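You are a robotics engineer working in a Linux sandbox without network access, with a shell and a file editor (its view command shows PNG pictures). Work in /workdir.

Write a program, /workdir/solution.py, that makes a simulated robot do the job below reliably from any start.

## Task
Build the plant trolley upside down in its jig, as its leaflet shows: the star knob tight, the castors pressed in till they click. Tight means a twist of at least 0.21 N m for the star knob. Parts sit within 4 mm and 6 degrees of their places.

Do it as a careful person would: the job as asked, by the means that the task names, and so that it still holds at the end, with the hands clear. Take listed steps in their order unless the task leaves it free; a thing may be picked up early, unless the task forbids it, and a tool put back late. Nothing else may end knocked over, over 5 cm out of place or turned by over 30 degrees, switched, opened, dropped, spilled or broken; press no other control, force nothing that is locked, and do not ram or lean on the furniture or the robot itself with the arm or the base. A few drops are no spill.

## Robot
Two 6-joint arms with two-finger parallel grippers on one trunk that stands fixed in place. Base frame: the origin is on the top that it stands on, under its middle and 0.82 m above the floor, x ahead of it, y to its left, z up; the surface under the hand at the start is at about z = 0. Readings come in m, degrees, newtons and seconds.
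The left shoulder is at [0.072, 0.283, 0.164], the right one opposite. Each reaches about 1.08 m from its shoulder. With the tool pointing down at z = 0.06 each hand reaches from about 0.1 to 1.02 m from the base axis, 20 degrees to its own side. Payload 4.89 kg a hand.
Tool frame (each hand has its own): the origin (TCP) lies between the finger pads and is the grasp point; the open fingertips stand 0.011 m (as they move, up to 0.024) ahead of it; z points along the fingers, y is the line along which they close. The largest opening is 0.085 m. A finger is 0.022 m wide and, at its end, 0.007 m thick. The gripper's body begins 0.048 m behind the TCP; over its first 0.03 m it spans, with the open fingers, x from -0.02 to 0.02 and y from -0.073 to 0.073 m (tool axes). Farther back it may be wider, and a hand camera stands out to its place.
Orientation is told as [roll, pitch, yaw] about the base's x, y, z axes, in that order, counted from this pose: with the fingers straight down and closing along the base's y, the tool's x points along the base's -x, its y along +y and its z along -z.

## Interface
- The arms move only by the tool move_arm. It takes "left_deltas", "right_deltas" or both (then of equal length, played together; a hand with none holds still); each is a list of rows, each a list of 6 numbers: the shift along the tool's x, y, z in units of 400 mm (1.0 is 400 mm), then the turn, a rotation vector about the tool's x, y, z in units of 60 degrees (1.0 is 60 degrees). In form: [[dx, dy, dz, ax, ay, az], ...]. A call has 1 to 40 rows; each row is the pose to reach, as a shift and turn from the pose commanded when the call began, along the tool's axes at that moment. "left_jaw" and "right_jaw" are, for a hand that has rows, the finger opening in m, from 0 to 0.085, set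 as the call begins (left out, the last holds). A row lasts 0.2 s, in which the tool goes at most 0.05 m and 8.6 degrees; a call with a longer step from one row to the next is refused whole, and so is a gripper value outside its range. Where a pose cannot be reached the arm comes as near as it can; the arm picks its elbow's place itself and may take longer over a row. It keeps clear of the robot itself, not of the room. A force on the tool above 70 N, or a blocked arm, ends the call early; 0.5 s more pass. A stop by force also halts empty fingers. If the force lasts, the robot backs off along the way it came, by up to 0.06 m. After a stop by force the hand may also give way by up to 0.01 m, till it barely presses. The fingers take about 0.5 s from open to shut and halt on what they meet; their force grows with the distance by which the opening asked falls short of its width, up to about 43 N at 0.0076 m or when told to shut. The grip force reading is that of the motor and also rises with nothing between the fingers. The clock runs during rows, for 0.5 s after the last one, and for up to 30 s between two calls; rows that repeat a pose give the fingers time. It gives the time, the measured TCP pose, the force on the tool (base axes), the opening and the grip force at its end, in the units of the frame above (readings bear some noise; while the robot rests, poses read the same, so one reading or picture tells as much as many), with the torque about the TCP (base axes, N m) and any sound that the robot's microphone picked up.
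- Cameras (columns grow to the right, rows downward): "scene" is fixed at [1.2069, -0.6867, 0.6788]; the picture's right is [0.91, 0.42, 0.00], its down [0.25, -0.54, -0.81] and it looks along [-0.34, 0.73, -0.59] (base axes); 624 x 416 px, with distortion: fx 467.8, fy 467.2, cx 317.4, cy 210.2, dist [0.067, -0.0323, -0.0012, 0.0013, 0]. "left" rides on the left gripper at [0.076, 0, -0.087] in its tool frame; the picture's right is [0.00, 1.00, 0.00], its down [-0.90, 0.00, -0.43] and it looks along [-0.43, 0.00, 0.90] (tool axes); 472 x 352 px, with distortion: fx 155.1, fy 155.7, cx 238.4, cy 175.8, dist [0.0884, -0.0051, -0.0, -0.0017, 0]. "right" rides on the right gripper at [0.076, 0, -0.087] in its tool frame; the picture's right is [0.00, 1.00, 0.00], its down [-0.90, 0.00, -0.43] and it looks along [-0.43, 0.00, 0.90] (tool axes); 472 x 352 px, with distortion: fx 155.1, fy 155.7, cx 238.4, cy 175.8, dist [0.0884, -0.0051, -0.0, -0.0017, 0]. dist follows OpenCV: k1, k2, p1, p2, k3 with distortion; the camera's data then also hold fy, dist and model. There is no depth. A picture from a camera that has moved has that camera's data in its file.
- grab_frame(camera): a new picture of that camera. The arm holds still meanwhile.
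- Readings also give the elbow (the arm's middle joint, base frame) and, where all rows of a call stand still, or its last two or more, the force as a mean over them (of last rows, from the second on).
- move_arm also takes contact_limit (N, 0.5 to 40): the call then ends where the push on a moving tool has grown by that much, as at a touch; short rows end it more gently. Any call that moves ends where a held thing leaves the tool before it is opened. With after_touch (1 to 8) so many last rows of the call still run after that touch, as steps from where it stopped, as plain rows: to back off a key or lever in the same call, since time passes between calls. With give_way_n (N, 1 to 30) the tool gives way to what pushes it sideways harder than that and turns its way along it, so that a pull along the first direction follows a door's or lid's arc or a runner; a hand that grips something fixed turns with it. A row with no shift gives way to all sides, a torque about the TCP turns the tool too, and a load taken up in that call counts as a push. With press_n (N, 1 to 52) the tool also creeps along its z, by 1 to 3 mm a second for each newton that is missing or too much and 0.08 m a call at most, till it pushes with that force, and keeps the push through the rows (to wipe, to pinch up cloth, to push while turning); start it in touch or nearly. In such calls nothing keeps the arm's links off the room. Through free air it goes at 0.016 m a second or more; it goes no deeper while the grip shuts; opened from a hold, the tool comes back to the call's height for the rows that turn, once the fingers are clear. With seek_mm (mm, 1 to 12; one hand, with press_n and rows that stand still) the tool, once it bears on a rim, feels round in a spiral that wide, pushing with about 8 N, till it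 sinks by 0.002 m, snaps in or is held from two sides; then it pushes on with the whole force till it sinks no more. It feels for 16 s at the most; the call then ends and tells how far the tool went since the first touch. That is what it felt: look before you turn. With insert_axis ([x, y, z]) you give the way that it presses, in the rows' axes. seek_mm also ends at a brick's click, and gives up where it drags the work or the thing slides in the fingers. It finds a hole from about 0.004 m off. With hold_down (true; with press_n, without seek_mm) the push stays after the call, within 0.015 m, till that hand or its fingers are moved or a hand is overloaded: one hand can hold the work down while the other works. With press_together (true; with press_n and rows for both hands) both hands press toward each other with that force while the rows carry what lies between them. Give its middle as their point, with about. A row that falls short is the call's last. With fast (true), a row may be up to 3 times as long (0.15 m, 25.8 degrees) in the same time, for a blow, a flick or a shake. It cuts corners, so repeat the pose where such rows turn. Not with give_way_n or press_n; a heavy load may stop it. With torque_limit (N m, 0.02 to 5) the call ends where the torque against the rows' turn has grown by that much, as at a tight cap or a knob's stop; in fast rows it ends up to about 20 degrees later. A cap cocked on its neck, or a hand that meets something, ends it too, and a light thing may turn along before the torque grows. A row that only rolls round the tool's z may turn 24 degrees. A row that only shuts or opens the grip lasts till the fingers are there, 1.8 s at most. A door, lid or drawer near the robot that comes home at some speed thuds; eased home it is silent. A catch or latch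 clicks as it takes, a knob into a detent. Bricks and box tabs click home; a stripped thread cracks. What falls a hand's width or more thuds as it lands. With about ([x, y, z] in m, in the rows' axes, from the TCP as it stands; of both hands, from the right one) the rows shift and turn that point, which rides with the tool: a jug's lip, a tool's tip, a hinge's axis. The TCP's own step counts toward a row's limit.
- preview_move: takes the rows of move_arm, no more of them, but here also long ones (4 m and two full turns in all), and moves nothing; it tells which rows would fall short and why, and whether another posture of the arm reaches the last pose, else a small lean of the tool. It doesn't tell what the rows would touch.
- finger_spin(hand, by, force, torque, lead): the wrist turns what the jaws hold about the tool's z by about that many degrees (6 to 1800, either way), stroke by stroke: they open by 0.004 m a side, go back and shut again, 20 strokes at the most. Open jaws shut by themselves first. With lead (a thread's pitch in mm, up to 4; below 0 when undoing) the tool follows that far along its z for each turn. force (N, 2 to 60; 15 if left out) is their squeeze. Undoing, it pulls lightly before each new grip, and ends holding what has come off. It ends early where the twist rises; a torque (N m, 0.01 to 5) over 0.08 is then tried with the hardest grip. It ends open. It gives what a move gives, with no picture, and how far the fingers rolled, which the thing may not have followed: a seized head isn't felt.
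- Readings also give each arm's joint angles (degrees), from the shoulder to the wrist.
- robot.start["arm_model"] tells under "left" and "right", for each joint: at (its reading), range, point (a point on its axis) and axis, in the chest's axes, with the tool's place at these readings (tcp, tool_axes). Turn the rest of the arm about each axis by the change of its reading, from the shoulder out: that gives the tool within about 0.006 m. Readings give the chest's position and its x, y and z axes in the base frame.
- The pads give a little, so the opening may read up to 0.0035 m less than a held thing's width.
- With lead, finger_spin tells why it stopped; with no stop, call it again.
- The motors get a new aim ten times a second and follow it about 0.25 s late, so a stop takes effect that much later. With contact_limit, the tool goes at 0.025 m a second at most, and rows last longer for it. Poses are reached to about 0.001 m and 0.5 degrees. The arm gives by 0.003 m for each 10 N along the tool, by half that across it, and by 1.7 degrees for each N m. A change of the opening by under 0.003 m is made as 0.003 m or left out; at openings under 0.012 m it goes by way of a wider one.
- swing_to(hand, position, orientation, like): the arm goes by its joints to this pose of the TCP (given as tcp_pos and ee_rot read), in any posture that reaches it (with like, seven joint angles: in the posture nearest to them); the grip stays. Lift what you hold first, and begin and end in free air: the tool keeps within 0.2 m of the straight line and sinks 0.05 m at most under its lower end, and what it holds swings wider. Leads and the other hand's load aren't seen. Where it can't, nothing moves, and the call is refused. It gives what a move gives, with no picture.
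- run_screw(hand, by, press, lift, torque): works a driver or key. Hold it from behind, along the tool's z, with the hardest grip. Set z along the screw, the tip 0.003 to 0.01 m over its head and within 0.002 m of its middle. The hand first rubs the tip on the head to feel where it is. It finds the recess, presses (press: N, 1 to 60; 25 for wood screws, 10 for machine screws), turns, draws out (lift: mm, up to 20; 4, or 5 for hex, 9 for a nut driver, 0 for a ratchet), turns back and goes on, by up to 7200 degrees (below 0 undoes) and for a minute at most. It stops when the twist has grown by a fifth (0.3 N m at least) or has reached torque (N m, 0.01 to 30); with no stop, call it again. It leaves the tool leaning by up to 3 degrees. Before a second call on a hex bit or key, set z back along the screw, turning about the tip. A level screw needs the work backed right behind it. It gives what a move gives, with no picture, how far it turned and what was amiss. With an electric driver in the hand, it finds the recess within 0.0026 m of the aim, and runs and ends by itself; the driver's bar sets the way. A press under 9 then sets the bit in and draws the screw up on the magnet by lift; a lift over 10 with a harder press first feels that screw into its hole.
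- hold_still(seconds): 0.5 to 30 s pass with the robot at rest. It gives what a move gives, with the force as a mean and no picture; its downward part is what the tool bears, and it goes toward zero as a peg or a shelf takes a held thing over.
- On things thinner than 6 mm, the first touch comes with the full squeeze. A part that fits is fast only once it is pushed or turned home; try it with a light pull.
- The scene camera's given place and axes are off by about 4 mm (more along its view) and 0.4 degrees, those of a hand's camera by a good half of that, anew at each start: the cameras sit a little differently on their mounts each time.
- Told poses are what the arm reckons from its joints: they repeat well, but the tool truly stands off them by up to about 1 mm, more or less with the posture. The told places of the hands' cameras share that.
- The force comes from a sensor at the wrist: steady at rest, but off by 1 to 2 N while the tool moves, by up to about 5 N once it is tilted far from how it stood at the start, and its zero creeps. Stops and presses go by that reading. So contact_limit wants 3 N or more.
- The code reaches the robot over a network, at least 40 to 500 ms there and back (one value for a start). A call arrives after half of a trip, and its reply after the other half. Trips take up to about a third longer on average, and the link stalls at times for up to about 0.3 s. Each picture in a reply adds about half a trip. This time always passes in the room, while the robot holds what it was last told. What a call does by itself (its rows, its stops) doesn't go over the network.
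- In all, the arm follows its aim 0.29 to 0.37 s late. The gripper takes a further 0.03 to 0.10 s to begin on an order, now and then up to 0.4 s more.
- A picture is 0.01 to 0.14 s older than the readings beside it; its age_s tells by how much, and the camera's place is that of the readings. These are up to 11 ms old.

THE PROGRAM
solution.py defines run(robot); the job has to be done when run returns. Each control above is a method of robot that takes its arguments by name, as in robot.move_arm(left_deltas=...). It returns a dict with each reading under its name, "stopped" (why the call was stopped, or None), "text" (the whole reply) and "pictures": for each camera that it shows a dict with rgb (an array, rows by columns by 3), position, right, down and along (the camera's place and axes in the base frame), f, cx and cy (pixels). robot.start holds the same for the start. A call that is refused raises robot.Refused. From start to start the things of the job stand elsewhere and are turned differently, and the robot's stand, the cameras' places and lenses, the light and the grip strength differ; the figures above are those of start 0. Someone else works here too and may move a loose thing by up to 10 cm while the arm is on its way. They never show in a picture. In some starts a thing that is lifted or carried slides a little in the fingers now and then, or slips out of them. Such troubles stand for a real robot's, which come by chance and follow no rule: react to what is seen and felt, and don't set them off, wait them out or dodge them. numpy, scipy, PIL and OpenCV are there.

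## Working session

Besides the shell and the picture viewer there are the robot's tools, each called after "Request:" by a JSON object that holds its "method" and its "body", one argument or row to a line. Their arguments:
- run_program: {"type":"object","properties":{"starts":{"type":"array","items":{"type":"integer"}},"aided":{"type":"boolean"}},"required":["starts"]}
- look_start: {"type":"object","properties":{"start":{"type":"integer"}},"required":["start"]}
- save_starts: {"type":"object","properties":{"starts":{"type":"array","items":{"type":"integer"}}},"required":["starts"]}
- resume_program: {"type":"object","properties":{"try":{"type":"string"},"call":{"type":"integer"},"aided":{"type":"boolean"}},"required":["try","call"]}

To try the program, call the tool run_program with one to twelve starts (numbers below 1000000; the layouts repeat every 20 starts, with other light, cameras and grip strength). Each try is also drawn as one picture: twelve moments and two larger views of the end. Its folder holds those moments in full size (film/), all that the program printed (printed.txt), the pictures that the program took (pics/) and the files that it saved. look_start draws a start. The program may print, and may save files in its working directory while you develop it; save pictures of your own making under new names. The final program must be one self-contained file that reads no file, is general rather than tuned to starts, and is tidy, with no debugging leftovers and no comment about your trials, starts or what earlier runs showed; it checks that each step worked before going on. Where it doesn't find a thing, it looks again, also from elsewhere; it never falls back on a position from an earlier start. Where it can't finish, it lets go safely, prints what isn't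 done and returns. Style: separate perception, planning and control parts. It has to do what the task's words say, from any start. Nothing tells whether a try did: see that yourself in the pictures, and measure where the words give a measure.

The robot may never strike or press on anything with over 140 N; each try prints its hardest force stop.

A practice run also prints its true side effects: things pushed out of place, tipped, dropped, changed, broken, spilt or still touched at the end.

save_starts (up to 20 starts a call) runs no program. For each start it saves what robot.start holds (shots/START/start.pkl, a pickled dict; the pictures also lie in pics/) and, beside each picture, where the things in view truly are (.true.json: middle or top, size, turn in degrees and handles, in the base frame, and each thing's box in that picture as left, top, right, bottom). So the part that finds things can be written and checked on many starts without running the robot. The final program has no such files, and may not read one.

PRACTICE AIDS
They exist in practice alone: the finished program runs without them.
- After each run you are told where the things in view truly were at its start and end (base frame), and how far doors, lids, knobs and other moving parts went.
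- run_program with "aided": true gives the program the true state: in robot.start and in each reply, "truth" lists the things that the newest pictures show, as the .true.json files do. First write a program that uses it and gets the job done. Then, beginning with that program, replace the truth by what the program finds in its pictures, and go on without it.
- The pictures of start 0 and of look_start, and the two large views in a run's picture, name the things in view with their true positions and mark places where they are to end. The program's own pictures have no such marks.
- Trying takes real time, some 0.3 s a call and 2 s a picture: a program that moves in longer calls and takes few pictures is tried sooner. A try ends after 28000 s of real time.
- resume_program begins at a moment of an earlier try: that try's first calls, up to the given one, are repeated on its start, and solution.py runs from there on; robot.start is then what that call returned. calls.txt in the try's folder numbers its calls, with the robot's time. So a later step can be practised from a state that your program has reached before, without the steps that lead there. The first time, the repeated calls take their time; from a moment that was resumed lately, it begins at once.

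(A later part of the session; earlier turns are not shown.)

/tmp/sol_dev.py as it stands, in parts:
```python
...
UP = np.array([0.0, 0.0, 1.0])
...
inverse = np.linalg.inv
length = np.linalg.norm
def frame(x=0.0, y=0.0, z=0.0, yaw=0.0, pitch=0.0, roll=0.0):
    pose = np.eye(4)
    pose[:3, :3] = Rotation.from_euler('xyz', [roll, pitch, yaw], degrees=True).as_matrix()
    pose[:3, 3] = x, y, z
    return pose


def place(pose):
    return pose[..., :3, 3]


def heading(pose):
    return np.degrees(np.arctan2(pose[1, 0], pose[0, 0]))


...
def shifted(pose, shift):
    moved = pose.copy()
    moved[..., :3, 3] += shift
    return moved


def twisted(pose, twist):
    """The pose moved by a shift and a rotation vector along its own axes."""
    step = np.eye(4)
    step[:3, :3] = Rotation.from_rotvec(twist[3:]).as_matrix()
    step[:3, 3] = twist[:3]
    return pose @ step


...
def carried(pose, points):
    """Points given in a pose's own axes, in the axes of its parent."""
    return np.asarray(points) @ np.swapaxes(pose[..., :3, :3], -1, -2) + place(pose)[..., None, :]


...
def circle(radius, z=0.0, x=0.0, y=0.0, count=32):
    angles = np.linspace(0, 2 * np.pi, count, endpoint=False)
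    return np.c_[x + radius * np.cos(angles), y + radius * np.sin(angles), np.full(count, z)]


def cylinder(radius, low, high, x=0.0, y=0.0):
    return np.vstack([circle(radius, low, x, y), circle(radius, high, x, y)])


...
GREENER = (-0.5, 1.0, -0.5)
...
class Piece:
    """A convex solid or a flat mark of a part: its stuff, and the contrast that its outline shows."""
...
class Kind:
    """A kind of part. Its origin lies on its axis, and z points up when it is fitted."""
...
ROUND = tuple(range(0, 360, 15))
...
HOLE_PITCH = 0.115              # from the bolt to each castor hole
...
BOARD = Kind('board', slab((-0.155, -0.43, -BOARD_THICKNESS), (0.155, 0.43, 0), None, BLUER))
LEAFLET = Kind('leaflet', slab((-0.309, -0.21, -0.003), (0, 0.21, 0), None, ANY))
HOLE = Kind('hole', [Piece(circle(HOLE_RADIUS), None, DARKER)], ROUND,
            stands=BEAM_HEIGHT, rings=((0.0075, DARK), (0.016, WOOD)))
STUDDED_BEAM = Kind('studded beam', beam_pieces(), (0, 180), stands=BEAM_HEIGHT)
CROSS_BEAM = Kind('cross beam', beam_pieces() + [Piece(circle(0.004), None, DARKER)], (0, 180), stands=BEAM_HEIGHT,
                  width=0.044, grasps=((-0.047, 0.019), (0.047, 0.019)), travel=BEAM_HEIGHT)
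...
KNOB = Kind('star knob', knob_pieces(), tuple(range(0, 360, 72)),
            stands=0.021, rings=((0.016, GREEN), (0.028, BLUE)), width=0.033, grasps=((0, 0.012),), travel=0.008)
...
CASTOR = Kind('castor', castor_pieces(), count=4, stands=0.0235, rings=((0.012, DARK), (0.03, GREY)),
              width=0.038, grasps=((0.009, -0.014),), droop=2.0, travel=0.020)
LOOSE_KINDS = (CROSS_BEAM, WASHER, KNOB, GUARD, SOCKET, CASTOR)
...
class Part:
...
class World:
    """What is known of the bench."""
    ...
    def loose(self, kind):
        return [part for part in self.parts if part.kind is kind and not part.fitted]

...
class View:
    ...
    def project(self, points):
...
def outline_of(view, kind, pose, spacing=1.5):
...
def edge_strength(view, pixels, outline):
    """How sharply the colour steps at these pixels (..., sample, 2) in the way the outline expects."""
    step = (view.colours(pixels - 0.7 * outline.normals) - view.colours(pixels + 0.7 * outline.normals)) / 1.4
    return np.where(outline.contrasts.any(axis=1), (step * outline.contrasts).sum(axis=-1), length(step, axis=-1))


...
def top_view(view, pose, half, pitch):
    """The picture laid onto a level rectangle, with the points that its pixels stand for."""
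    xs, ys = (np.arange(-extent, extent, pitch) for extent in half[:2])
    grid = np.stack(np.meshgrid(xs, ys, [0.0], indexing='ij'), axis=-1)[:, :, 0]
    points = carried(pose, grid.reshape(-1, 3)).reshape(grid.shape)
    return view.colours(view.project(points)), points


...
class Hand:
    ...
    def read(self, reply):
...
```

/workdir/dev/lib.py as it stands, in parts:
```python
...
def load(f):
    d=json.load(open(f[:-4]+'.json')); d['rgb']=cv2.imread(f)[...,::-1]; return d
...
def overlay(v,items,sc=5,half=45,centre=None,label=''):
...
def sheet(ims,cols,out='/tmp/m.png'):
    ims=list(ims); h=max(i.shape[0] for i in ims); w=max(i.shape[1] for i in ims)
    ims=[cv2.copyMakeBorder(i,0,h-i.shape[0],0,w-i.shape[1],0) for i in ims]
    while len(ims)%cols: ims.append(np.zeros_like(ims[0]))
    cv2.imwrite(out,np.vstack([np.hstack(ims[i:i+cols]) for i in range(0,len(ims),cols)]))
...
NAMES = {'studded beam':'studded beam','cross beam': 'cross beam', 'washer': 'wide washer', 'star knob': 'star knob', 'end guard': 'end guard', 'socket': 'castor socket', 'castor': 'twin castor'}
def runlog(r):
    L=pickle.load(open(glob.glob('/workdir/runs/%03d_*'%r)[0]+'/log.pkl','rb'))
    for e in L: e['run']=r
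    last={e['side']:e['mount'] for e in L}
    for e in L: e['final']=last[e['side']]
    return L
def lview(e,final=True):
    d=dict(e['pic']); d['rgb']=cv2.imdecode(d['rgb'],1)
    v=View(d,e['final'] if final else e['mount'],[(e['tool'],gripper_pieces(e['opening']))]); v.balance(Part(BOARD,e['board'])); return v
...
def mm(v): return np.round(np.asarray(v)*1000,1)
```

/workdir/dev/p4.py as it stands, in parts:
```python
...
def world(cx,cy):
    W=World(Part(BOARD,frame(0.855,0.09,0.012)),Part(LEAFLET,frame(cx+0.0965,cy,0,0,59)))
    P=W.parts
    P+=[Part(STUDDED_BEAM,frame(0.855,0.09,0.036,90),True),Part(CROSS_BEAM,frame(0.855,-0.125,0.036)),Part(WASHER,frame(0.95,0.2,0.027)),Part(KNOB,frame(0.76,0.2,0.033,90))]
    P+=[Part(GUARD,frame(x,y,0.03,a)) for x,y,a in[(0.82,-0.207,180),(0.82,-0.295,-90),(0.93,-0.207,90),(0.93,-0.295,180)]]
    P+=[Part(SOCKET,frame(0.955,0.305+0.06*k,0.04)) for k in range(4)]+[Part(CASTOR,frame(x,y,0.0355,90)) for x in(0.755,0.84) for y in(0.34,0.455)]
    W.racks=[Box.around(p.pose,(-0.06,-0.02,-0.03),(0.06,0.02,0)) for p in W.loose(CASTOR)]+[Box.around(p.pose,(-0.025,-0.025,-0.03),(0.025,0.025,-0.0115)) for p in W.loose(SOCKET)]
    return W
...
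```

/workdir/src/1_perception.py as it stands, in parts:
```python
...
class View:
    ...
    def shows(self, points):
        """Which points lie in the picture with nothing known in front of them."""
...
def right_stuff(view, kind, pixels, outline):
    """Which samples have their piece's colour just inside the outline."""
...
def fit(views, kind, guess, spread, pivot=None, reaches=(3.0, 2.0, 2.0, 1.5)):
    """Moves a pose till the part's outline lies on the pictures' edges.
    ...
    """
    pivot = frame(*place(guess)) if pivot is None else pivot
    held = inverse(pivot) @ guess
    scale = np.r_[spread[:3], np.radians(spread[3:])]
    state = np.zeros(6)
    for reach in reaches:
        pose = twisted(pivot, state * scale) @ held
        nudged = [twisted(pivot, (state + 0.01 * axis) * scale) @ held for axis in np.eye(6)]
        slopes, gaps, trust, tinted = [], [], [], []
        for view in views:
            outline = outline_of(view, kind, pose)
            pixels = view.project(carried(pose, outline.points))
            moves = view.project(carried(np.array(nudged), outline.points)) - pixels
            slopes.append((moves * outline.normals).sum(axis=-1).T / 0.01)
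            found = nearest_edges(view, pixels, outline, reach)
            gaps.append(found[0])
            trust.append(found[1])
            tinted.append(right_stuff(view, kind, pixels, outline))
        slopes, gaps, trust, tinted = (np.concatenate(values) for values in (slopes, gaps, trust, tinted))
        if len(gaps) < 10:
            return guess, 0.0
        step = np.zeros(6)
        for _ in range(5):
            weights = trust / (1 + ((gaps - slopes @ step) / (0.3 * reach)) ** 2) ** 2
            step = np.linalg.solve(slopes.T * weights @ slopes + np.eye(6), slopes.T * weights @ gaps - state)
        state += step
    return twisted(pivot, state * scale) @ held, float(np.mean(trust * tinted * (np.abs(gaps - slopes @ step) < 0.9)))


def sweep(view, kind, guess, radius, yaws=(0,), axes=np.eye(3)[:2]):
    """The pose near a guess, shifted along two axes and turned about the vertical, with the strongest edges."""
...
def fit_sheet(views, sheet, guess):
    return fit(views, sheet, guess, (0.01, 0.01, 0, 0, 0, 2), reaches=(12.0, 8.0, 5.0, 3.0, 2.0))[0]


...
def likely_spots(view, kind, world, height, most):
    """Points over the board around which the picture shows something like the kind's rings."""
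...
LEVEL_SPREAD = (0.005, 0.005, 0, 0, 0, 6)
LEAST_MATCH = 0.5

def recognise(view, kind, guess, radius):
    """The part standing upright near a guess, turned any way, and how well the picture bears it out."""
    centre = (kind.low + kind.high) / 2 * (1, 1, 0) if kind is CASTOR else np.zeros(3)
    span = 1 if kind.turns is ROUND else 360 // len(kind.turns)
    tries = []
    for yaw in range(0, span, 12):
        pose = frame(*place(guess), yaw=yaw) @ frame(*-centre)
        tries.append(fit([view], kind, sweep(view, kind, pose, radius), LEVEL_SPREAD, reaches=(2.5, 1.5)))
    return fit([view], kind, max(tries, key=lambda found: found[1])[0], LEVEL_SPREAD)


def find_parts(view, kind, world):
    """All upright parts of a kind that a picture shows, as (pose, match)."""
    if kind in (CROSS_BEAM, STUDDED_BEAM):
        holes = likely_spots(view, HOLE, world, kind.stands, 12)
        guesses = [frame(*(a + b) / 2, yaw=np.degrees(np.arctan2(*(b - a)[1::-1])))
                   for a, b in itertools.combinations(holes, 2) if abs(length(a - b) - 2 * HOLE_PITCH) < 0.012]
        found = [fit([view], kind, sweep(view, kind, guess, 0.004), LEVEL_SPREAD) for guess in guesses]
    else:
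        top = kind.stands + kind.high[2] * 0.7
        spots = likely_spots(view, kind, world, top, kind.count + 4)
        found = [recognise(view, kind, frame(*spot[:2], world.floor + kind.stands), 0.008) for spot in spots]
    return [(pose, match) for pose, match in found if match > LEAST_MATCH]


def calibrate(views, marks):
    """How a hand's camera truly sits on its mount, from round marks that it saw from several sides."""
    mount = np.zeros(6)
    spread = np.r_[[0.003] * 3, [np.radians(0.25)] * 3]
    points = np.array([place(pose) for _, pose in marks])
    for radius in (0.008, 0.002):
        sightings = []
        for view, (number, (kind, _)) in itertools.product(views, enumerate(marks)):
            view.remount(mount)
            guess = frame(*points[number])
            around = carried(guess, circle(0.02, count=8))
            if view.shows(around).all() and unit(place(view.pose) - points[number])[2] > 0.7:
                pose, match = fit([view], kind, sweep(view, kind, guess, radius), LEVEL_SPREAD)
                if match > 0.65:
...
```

Request:
{"method": "run_program", "body": {
  "starts": [19,8,3],
  "aided": true
}}

```text
start 19: the program ran to its end; ended at 37 s after 20 calls; force stops 0; side effects: none; picture: runs/013_start19/film.png
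truly, at the start (base frame, m): cross beam middle [0.855, -0.125, 0.024], turned 180.0 degrees; wide washer middle [0.95, 0.2, 0.026], turned 90.0 degrees; end guard middle [0.926, -0.295, 0.021], turned 180.0 degrees; castor socket middle [0.955, 0.305, 0.027], turned 90.0 degrees; end guard middle [0.93, -0.204, 0.021], turned 90.0 degrees; castor socket middle [0.955, 0.365, 0.027], turned 90.0 degrees; end guard middle [0.82, -0.299, 0.021], turned -90.0 degrees; castor socket middle [0.955, 0.425, 0.027], turned 90.0 degrees; end guard middle [0.816, -0.207, 0.021], turned 180.0 degrees; castor socket middle [0.955, 0.485, 0.027], turned 90.0 degrees; star knob middle [0.76, 0.2, 0.023], turned 90.0 degrees; twin castor middle [0.755, 0.354, 0.049], turned 90.0 degrees; twin castor middle [0.755, 0.469, 0.049], turned 90.0 degrees; twin castor middle [0.84, 0.354, 0.049], turned 90.0 degrees; twin castor middle [0.84, 0.469, 0.049], turned 90.0 degrees; trolley leaflet middle [0.593, 0.137, 0.133], turned 91.0 degrees
truly, at the end (base frame, m): cross beam middle [0.855, -0.125, 0.024], turned 180.0 degrees; wide washer middle [0.95, 0.2, 0.026], turned 90.0 degrees; end guard middle [0.926, -0.295, 0.021], turned 180.0 degrees; castor socket middle [0.955, 0.305, 0.027], turned 90.0 degrees; end guard middle [0.93, -0.204, 0.021], turned 90.0 degrees; castor socket middle [0.955, 0.365, 0.027], turned 90.0 degrees; end guard middle [0.82, -0.299, 0.021], turned -90.0 degrees; castor socket middle [0.955, 0.425, 0.027], turned 90.0 degrees; end guard middle [0.816, -0.207, 0.021], turned 180.0 degrees; castor socket middle [0.955, 0.485, 0.027], turned 90.0 degrees; star knob middle [0.76, 0.2, 0.023], turned 90.0 degrees; twin castor middle [0.755, 0.354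, 0.049], turned 90.0 degrees; twin castor middle [0.755, 0.469, 0.049], turned 90.0 degrees; twin castor middle [0.84, 0.354, 0.049], turned 90.0 degrees; twin castor middle [0.84, 0.469, 0.049], turned 90.0 degrees; shelf pin tray middle [0.66, -0.445, 0.011], turned 90.0 degrees
[3 6] right -0.3 90 0.01 0
[6 14] left -0.1 90 0.29 4
[8 17] left 0.1 90 0.0 0
[10 19] left 0.3 90 0.0 0
[13 25] left 0.3 -90 0.0 0
[15 28] left 0.1 -90 0.01 0
[18 34] right -0.1 -90 0.24 4
[20 36] right -0.3 -90 0.0 0
[20 36] real 30 s

start 8: the program ran to its end; ended at 40 s after 20 calls; force stops 0; side effects: none; picture: runs/013_start8/film.png
truly, at the start (base frame, m): cross beam middle [0.855, -0.125, 0.024], turned -180.0 degrees; wide washer middle [0.95, 0.2, 0.026], turned 90.0 degrees; end guard middle [0.926, -0.295, 0.021], turned 180.0 degrees; castor socket middle [0.955, 0.305, 0.027], turned 90.0 degrees; end guard middle [0.93, -0.203, 0.021], turned 90.0 degrees; castor socket middle [0.955, 0.365, 0.027], turned 90.0 degrees; end guard middle [0.82, -0.299, 0.021], turned -90.0 degrees; castor socket middle [0.955, 0.425, 0.027], turned 90.0 degrees; end guard middle [0.816, -0.207, 0.021], turned 180.0 degrees; castor socket middle [0.955, 0.485, 0.027], turned 90.0 degrees; star knob middle [0.76, 0.2, 0.023], turned 90.0 degrees; twin castor middle [0.755, 0.354, 0.049], turned 90.0 degrees; twin castor middle [0.755, 0.469, 0.049], turned 90.0 degrees; twin castor middle [0.84, 0.354, 0.049], turned 90.0 degrees; twin castor middle [0.84, 0.469, 0.049], turned 90.0 degrees; trolley leaflet middle [0.579, 0.046, 0.133], turned 90.0 degrees
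truly, at the end (base frame, m): cross beam middle [0.855, -0.125, 0.024], turned -180.0 degrees; wide washer middle [0.95, 0.2, 0.026], turned 90.0 degrees; end guard middle [0.926, -0.295, 0.021], turned 180.0 degrees; castor socket middle [0.955, 0.305, 0.027], turned 90.0 degrees; end guard middle [0.93, -0.203, 0.021], turned 90.0 degrees; castor socket middle [0.955, 0.365, 0.027], turned 90.0 degrees; end guard middle [0.82, -0.299, 0.021], turned -90.0 degrees; castor socket middle [0.955, 0.425, 0.027], turned 90.0 degrees; end guard middle [0.816, -0.207, 0.021], turned 180.0 degrees; castor socket middle [0.955, 0.485, 0.027], turned 90.0 degrees; star knob middle [0.76, 0.2, 0.023], turned 90.0 degrees; twin castor middle [0.755, 0.354, 0.049], turned 90.0 degrees; twin castor middle [0.755, 0.469, 0.049], turned 90.0 degrees; twin castor middle [0.84, 0.354, 0.049], turned 90.0 degrees; twin castor middle [0.84, 0.469, 0.049], turned 90.0 degrees; shelf pin tray middle [0.66, -0.445, 0.011], turned 90.0 degrees
[3 7] right -0.3 90 0.0 0
[6 14] left -0.1 90 0.23 4
[8 17] left 0.1 90 0.0 0
[10 19] left 0.3 90 0.0 0
[13 26] left 0.3 -90 0.0 0
[15 29] left 0.1 -90 0.0 0
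[18 37] right -0.1 -90 0.21 4
[20 39] right -0.3 -90 0.0 0
[20 39] real 31 s

start 3: the program ran to its end; ended at 36 s after 20 calls; force stops 0; side effects: none; picture: runs/013_start3/film.png
truly, at the start (base frame, m): cross beam middle [0.855, -0.125, 0.024], turned 180.0 degrees; wide washer middle [0.95, 0.2, 0.026], turned 90.0 degrees; end guard middle [0.926, -0.295, 0.021], turned 180.0 degrees; castor socket middle [0.955, 0.305, 0.027], turned 90.0 degrees; end guard middle [0.93, -0.204, 0.021], turned 90.0 degrees; castor socket middle [0.955, 0.365, 0.027], turned 90.0 degrees; end guard middle [0.82, -0.299, 0.021], turned -90.0 degrees; castor socket middle [0.955, 0.425, 0.027], turned 90.0 degrees; end guard middle [0.816, -0.207, 0.021], turned 180.0 degrees; castor socket middle [0.955, 0.485, 0.027], turned 90.0 degrees; star knob middle [0.76, 0.2, 0.023], turned 90.0 degrees; twin castor middle [0.755, 0.354, 0.049], turned 90.0 degrees; twin castor middle [0.755, 0.469, 0.049], turned 90.0 degrees; twin castor middle [0.84, 0.354, 0.049], turned 90.0 degrees; twin castor middle [0.84, 0.469, 0.049], turned 90.0 degrees; wooden dowel middle [0.416, 0.385, 0.007], turned -91.0 degrees
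truly, at the end (base frame, m): cross beam middle [0.855, -0.125, 0.024], turned 180.0 degrees; wide washer middle [0.95, 0.2, 0.026], turned 90.0 degrees; end guard middle [0.926, -0.295, 0.021], turned 180.0 degrees; castor socket middle [0.955, 0.305, 0.027], turned 90.0 degrees; end guard middle [0.93, -0.204, 0.021], turned 90.0 degrees; castor socket middle [0.955, 0.365, 0.027], turned 90.0 degrees; end guard middle [0.82, -0.299, 0.021], turned -90.0 degrees; castor socket middle [0.955, 0.425, 0.027], turned 90.0 degrees; end guard middle [0.816, -0.207, 0.021], turned 180.0 degrees; castor socket middle [0.955, 0.485, 0.027], turned 90.0 degrees; star knob middle [0.76, 0.2, 0.023], turned 90.0 degrees; twin castor middle [0.755, 0.354, 0.049], turned 90.0 degrees; twin castor middle [0.755, 0.469, 0.049], turned 90.0 degrees; twin castor middle [0.84, 0.354, 0.049], turned 90.0 degrees; twin castor middle [0.84, 0.469, 0.049], turned 90.0 degrees; shelf pin middle [0.702, -0.462, 0.005], turned 147.0 degrees
[3 6] right -0.3 90 0.0 0
[6 12] left -0.1 90 0.2 4
[8 14] left 0.1 90 0.0 0
[10 17] left 0.3 90 0.0 0
[13 23] left 0.3 -90 0.0 0
[15 26] left 0.1 -90 0.0 0
[18 34] right -0.1 -90 0.13 0
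[20 36] right -0.3 -90 0.0 0
[20 36] real 29 s
```

```bash
cd /workdir/dev && python3 - <<'EOF'
s=open('lib.py').read()
s=s.replace("""def runlog(r):
    L=pickle.load(open(glob.glob('/workdir/runs/%03d_*'%r)[0]+'/log.pkl','rb'))""","""def runlog(r,st='*'):
    L=pickle.load(open(glob.glob('/workdir/runs/%03d_start%s'%(r,st))[0]+'/log.pkl','rb'))""")
open('lib.py','w').write(s)
EOF
cat > q5.py <<'EOF'
from lib import *
ims=[]
for st in (19,3):
  L=runlog(13,st)
  for e in (L[:4] if st==19 else L[4:]):
    v=lview(e); ims.append(overlay(v,[(LEAFLET,e['leaflet']),(BOARD,e['board'])],1,236,centre=np.array([236,236]))[:352])
sheet(ims,4)
EOF
python3 q5.py
```

```text
(no output)
```

View /tmp/m.png

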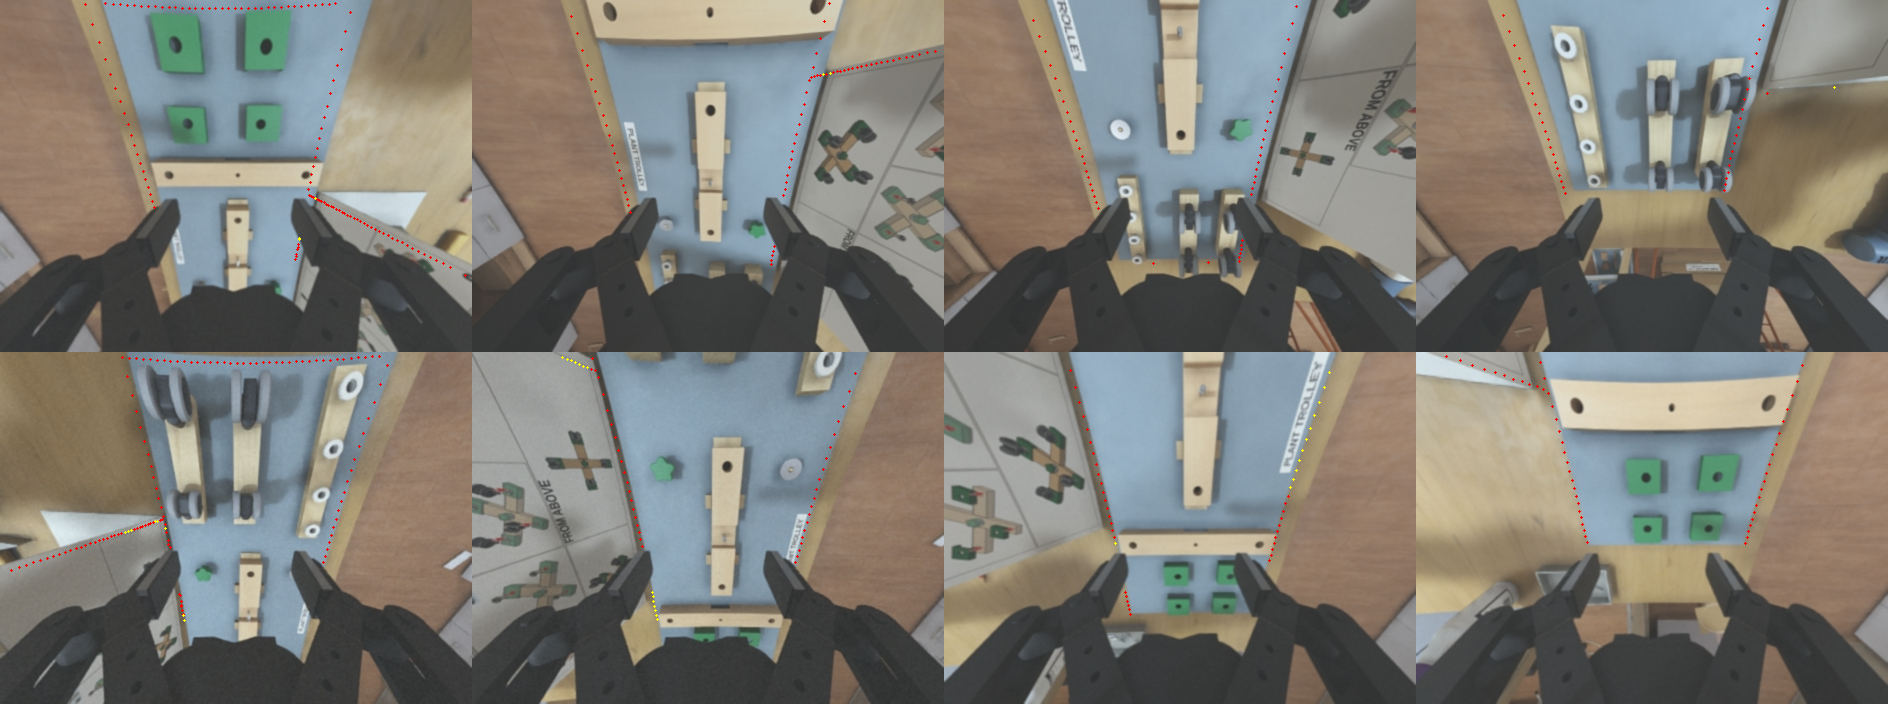

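```bash
cd /workdir && python3 - <<'EOF'
def sub(f,a,b,n=1):
    s=open(f).read(); assert s.count(a)>=1,(f,a); open(f,'w').write(s.replace(a,b) if n==0 else s.replace(a,b,n))
def between(f,a,b,new):
    s=open(f).read(); i=s.index(a); j=s.index(b,i); open(f,'w').write(s[:i]+new+s[j:])
P='src/1_perception.py'
sub(P,"slopes, gaps, trust, tinted = [], [], [], []","slopes, gaps, trust, tinted, shares = [], [], [], [], []")
sub(P,"""            tinted.append(right_stuff(view, kind, pixels, outline))
        slopes, gaps, trust, tinted = (np.concatenate(values) for values in (slopes, gaps, trust, tinted))""","""            tinted.append(right_stuff(view, kind, pixels, outline))
            shares.append(1 / np.maximum(np.bincount(outline.owners)[outline.owners], 12) ** 0.7)
        slopes, gaps, trust, tinted, shares = map(np.concatenate, (slopes, gaps, trust, tinted, shares))""")
sub(P,"""    return twisted(pivot, state * scale) @ held, float(np.mean(trust * tinted * (np.abs(gaps - slopes @ step) < 0.9)))""",
"""    borne_out = trust * tinted * (np.abs(gaps - slopes @ step) < 0.9)
    return twisted(pivot, state * scale) @ held, float(np.average(borne_out, weights=shares))""")
between(P,"def recognise(","def calibrate(",'''def recognise(view, kind, guess, radius):
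    """The part standing upright with its middle near a guess, turned any way, and how well the picture bears it out."""
    middle = (kind.low + kind.high) / 2 * (1, 1, 0)
    span = 1 if kind.turns is ROUND else 360 // len(kind.turns)
    tries = []
    for yaw in range(0, span, 12):
        pose = frame(*place(guess), yaw=yaw) @ frame(*-middle) @ frame(pitch=kind.droop)
        tries.append(fit([view], kind, sweep(view, kind, pose, radius), LEVEL_SPREAD, reaches=(2.5, 1.5)))
    tries.sort(key=lambda found: -found[1])
    return max((fit([view], kind, pose, LEVEL_SPREAD) for pose, _ in tries[:4]), key=lambda found: found[1])


def find_beams(views, world):
    """Beams that lie flat, known by their pairs of holes, as (pose, match)."""
    holes = []
    for view in views:
        for spot in likely_spots(view, HOLE, world, HOLE.stands, 10):
            pose, match = fit([view], HOLE, frame(*spot), LEVEL_SPREAD)
            if match > LEAST_MATCH and all(length(place(pose) - hole) > 0.01 for hole in holes):
                holes.append(place(pose))
    guesses = [frame(*(a + b) / 2, yaw=np.degrees(np.arctan2(*(b - a)[1::-1])))
               for a, b in itertools.combinations(holes, 2) if abs(length(a - b) - 2 * HOLE_PITCH) < 0.012]
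    return [max((fit([view], STUDDED_BEAM, guess, LEVEL_SPREAD) for view in views
                 if view.shows(carried(guess, circle(HOLE_PITCH, count=2))).any()), key=lambda found: found[1])
            for guess in guesses]


def find_parts(views, kind, world):
    """All upright parts of a kind that the pictures show, as (pose, match), the best first."""
    if kind is CROSS_BEAM:
        found = find_beams(views, world)
    else:
        found = [recognise(view, kind, frame(*spot[:2], world.floor + kind.stands), 0.008) for view in views
                 for spot in likely_spots(view, kind, world, kind.stands + 0.7 * kind.high[2], kind.count + 2)]
    return sorted((item for item in found if item[1] > LEAST_MATCH), key=lambda item: -item[1])


''')
EOF
cd dev; cat > q6.py <<'EOF'
from lib import *
import time
from p4 import world
T=world(0.59,0.1)
for st in map(int,sys.argv[2:]):
  L=runlog(int(sys.argv[1]),st)
  for half in (L[:4],L[4:8]):
    e=half[0]; W=World(Part(BOARD,e['board']),Part(LEAFLET,e['leaflet'])); views=[lview(x,False) for x in half]
    old=W.board.pose; W.board.pose=fit_sheet(views,BOARD,old); W.leaflet.pose=W.board.pose@inverse(old)@W.leaflet.pose
    l2=fit([v for v in views],LEAFLET,W.leaflet.pose,(0.004,0.004,0,0,0,1),reaches=(4.,3.,2.))
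    print(st,'board',mm(place(old)),mm(place(W.board.pose)),'leaf',mm(place(W.leaflet.pose)),mm(place(l2[0])),round(heading(l2[0]),1),round(l2[1],2))
    for k in LOOSE_KINDS:
        t0=time.time(); f=find_parts(views,k,W); s=''
        for p,m in f:
            t=min([q for q in T.parts if q.kind is k or (k is CROSS_BEAM and q.kind is STUDDED_BEAM)],key=lambda q:length(place(q.pose)-place(p)))
            d=length(place(t.pose)-place(p)); dy=0 if k.turns is ROUND or k is KNOB else abs((heading(p)-heading(t.pose)+180/len(k.turns))%(360/len(k.turns))-180/len(k.turns))
            s+=' %.2f%s'%(m,'#%d'%T.parts.index(t) if d<0.008 and dy<10 else '!!(%.0f,%.0f)'%(d*1000,dy))
        print('   %-10s %.0fs'%(k.name,time.time()-t0),s)
EOF
python3 q6.py 13 19 8 3
```

```text
19 board [873.3  94.2  12. ] [859.3  94.8  12. ] leaf [696.7 145.1  -0. ] [696.4 144.2  -0. ] 0.0 0.66
   cross beam 1s  0.95#0 0.83#1
   washer     0s  1.00#2 0.79!!(8,0)
   star knob  3s  0.55!!(9,0)
   end guard  5s  1.00#5 0.97#4 0.77#7 0.76#6
   socket     0s  0.98#9 0.98#10 0.97!!(8,0) 0.96#8 0.96#11 0.91#8 0.64!!(237,0)
   castor     10s  0.76#14 0.68#15 0.61!!(3,172)
19 board [873.3  94.2  12. ] [851.7  85.5  12. ] leaf [689.1 135.8  -0. ] [689.7 136.1  -0. ] 0.3 0.91
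   cross beam 1s  0.86#1 0.84#0
   washer     0s  0.67#2
   star knob  2s  0.65#3
   end guard  5s  0.98#4 0.83#6 0.82#6 0.80#6 0.79#7 0.70!!(7,89)
   socket     0s  1.00#10 1.00#8 0.98#9 0.96#8 0.93#11
   castor     10s  0.82#14 0.70#15
8 board [864.4  91.3  12. ] [852.6  88.5  12. ] leaf [672.7  40.1   0. ] [670.6  44.    0. ] -0.3 0.65
   cross beam 0s  1.00#0 0.73#1
   washer     0s  1.00#2 0.87#2
   star knob  2s  0.93#3 0.85#3
   end guard  5s  1.00#4 0.99#5 0.88#6 0.80#7
   socket     0s  0.88#8 0.87#11 0.85#10 0.82#10 0.80#9 0.68#8 0.51!!(237,0)
   castor     10s  0.97#14 0.87#14 0.82#15 0.81#12
8 board [864.4  91.3  12. ] [854.8  89.4  12. ] leaf [674.9  40.9   0. ] [667.2  40.5   0. ] 1.3 0.91
   cross beam 1s  0.92#0 0.78#1 0.50!!(100,51) 0.50!!(192,0)
   washer     0s  0.97#2
   star knob  2s  0.91#3 0.81#3
   end guard  5s  1.00#4 1.00#5 1.00#4 0.88#7 0.86#6
   socket     0s  0.98#9 0.91#8 0.85#10 0.75#11 0.69#8
   castor     10s  0.92#14 0.86#15
3 board [849.   89.4  12. ] [858.8  91.9  12. ] leaf [696.6 107.2   0. ] [698.7 107.9   0. ] -1.7 0.79
   cross beam 1s  0.94#0 0.78#1
   washer     0s  1.00#2
   star knob  2s  0.83#3 0.62#3
   end guard  5s  0.92#4 0.85#5 0.81#6 0.79#7
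   socket     0s  1.00#11 0.96#10 0.88#9 0.88#10 0.83#8 0.75#8
   castor     10s  0.94#14 0.83#15 0.69#12 0.60!!(17,178)
3 board [849.   89.4  12. ] [852.7  94.7  12. ] leaf [690.5 109.9   0. ] [687.7 111.9   0. ] -0.7 0.68
   cross beam 0s  0.97#0 0.86#1
   washer     0s  0.97#2 0.54!!(103,0)
   star knob  2s 
   end guard  5s  0.95#4 0.92#4 0.86#5 0.77#6 0.71#7 0.63!!(6,176) 0.54!!(4,77)
   socket     0s  0.92#8 0.92#10 0.91#8 0.88#9 0.80#11
   castor     9s  0.92#14 0.83#13 0.81#15
```

```bash
cd /workdir/dev && cat > q7.py <<'EOF'
from lib import *
from p4 import world
T=world(0.59,0.1); ims=[]
for st in (19,3):
  L=runlog(13,st)
  for i in (2,5):
    v=lview(L[i],False); p,m=recognise(v,KNOB,frame(0.76,0.2,0.033),0.012); ims.append(overlay(v,[(KNOB,p)],8,22,label='%d %d %.2f %s'%(st,i,m,mm(place(p)))))
L=runlog(12)
for e in L:
    if e['n'] in (60,77,66,98):
        v=lview(e); t=[t for t in e['truth'] if t['name']=='star knob'][0]; p,m=recognise(v,KNOB,frame(*t['centre'][:2],t['foot_top_z'][1]),0.005); ims.append(overlay(v,[(KNOB,p)],7,25,label='%d %.2f %s'%(e['n'],m,mm(place(p)))))
for st,i in ((19,3),(19,4)):
  v=lview(runlog(13,st)[i],False)
  for c in T.loose(CASTOR):
    p,m=recognise(v,CASTOR,c.pose@frame(x=0.013),0.012); ims.append(overlay(v,[(CASTOR,p)],5,35,label='%d %d %.2f %s'%(st,i,m,mm(place(p)-place(c.pose)))))
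sheet(ims,4)
EOF
python3 q7.py
```

```text
(no output)
```

View /tmp/m.png

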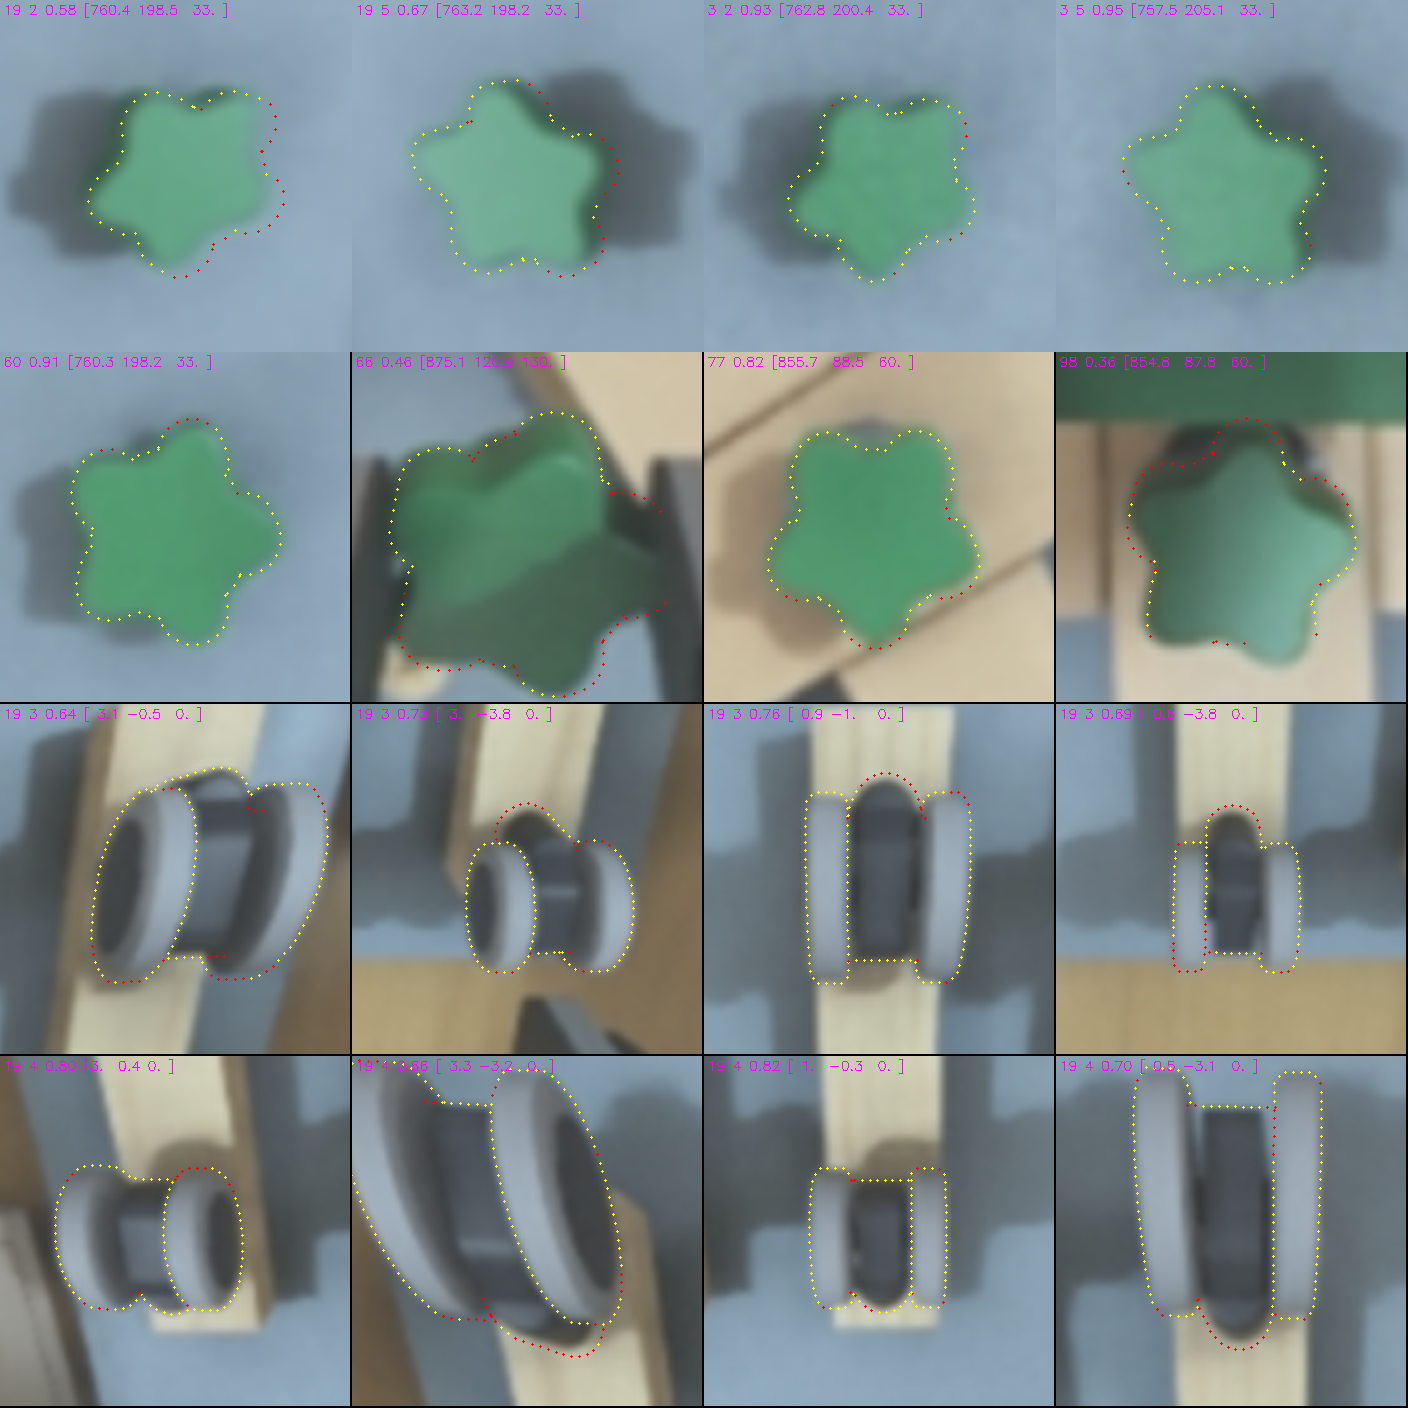

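```bash
cd /workdir/dev && cat > q8.py <<'EOF'
from lib import *
names='c r core th top'.split(); x0=np.array([12.5,4.5,12,10,0.])
def model(x):
    c,r,core,th,top=x/1000
    lobes=[cylinder(r,-th,top,a,b) for b,a,_ in circle(c,count=5)]
    return Kind('k',[Piece(q,'green',GREENER) for q in lobes+[cylinder(core,-th,top),cylinder(0.008,-0.021,-th)]],tuple(range(0,360,72)))
obs=[]; k=model(x0)
for r,st in((12,19),(13,3),(13,8)):
  for e in runlog(r,st):
    for t in e['truth']:
      if t['name']=='star knob' and (r==12 and e['n']>10 or r==13):
        v=lview(e); p=frame(*t['centre'][:2],t['foot_top_z'][1]-0.0005); d=length(place(p)-place(v.pose))
        if d<0.25 and v.shows(carried(p,circle(0.017,count=8))).mean()>0.8:
            p,m=recognise(v,k,p,0.006)
            if m>0.3: obs.append([v,p,e['n'],m])
obs.sort(key=lambda o:length(place(o[1])-place(o[0].pose))); obs=obs[:20]; x=x0.copy()
for it in range(3):
    k=model(x)
    for o in obs: o[1],o[3]=fit([o[0]],k,o[1],LEVEL_SPREAD)
    print(np.round([o[3] for o in obs],2))
    def cost(x):
        k=model(x); s=0
        for v,p,_,m in obs:
            o=outline_of(v,k,p); s+=np.tanh(edge_strength(v,v.project(carried(p,o.points)),o)/25).mean()
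        return -s
    for i in range(len(x)):
        ds=np.arange(-1,1.1,0.25); cs=[cost(x+np.eye(len(x))[i]*d) for d in ds]; x[i]+=ds[np.argmin(cs)]
    print(dict(zip(names,x.round(2).tolist())),min(cs),flush=True)
EOF
python3 q8.py
```

```text
[0.43 0.45 0.39 0.73 0.71 0.44 0.48 0.45 0.6  0.63 0.76 0.42 0.73 0.63 0.62 0.58 0.78 0.58 0.72 0.33]
{'c': 12.5, 'r': 4.75, 'core': 13.0, 'th': 9.75, 'top': -0.25} -6.019629852929525
[0.47 0.59 0.38 0.99 0.92 0.73 0.63 0.66 0.8  0.79 0.68 0.43 0.74 0.76 0.76 0.69 0.83 0.69 0.71 0.33]
{'c': 12.5, 'r': 5.0, 'core': 13.5, 'th': 8.75, 'top': -0.25} -6.086468951483851
[0.48 0.59 0.44 0.99 1.   0.82 0.68 0.69 0.84 0.86 0.58 0.42 0.67 0.73 0.79 0.66 0.76 0.71 0.73 0.34]
{'c': 12.5, 'r': 5.0, 'core': 13.5, 'th': 8.75, 'top': 0.0} -6.077144857764012
```

```bash
cd /workdir/dev && cat > q9.py <<'EOF'
from lib import *
from p4 import world
T=world(0.59,0.1)
ims=[]
for st,i in ((19,3),(19,4),(8,4),(3,3)):
    v=lview(runlog(13,st)[i],False)
    for h in (0.056,0.048):
        sp=likely_spots(v,CASTOR,T,h,30)
        print(st,i,h,[(int(np.argmin(length((sp-place(c.pose@frame(x=0.013)))[:,:2],axis=1))),round(1000*length((sp-place(c.pose@frame(x=0.013)))[:,:2],axis=1).min())) for c in T.loose(CASTOR)])
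    im,pts=top_view(v,shifted(T.board.pose,UP*0.048),BOARD.high+0.06,0.002)
    ims.append(cv2.resize(np.clip(im,0,255).astype(np.uint8)[:,300:,::-1],None,fx=2,fy=2))
sheet(ims,4)
EOF
python3 q9.py
```

```text
19 3 0.056 [(8, 63), (2, 86), (3, 3), (2, 10)]
19 3 0.048 [(8, 67), (1, 85), (2, 5), (1, 6)]
19 4 0.056 [(2, 85), (8, 46), (2, 1), (1, 4)]
19 4 0.048 [(2, 85), (11, 44), (2, 5), (1, 2)]
8 4 0.056 [(10, 11), (8, 45), (2, 1), (1, 4)]
8 4 0.048 [(8, 11), (16, 12), (2, 5), (1, 2)]
3 3 0.056 [(4, 8), (1, 89), (3, 5), (1, 7)]
3 3 0.048 [(4, 9), (6, 53), (3, 6), (1, 4)]
```

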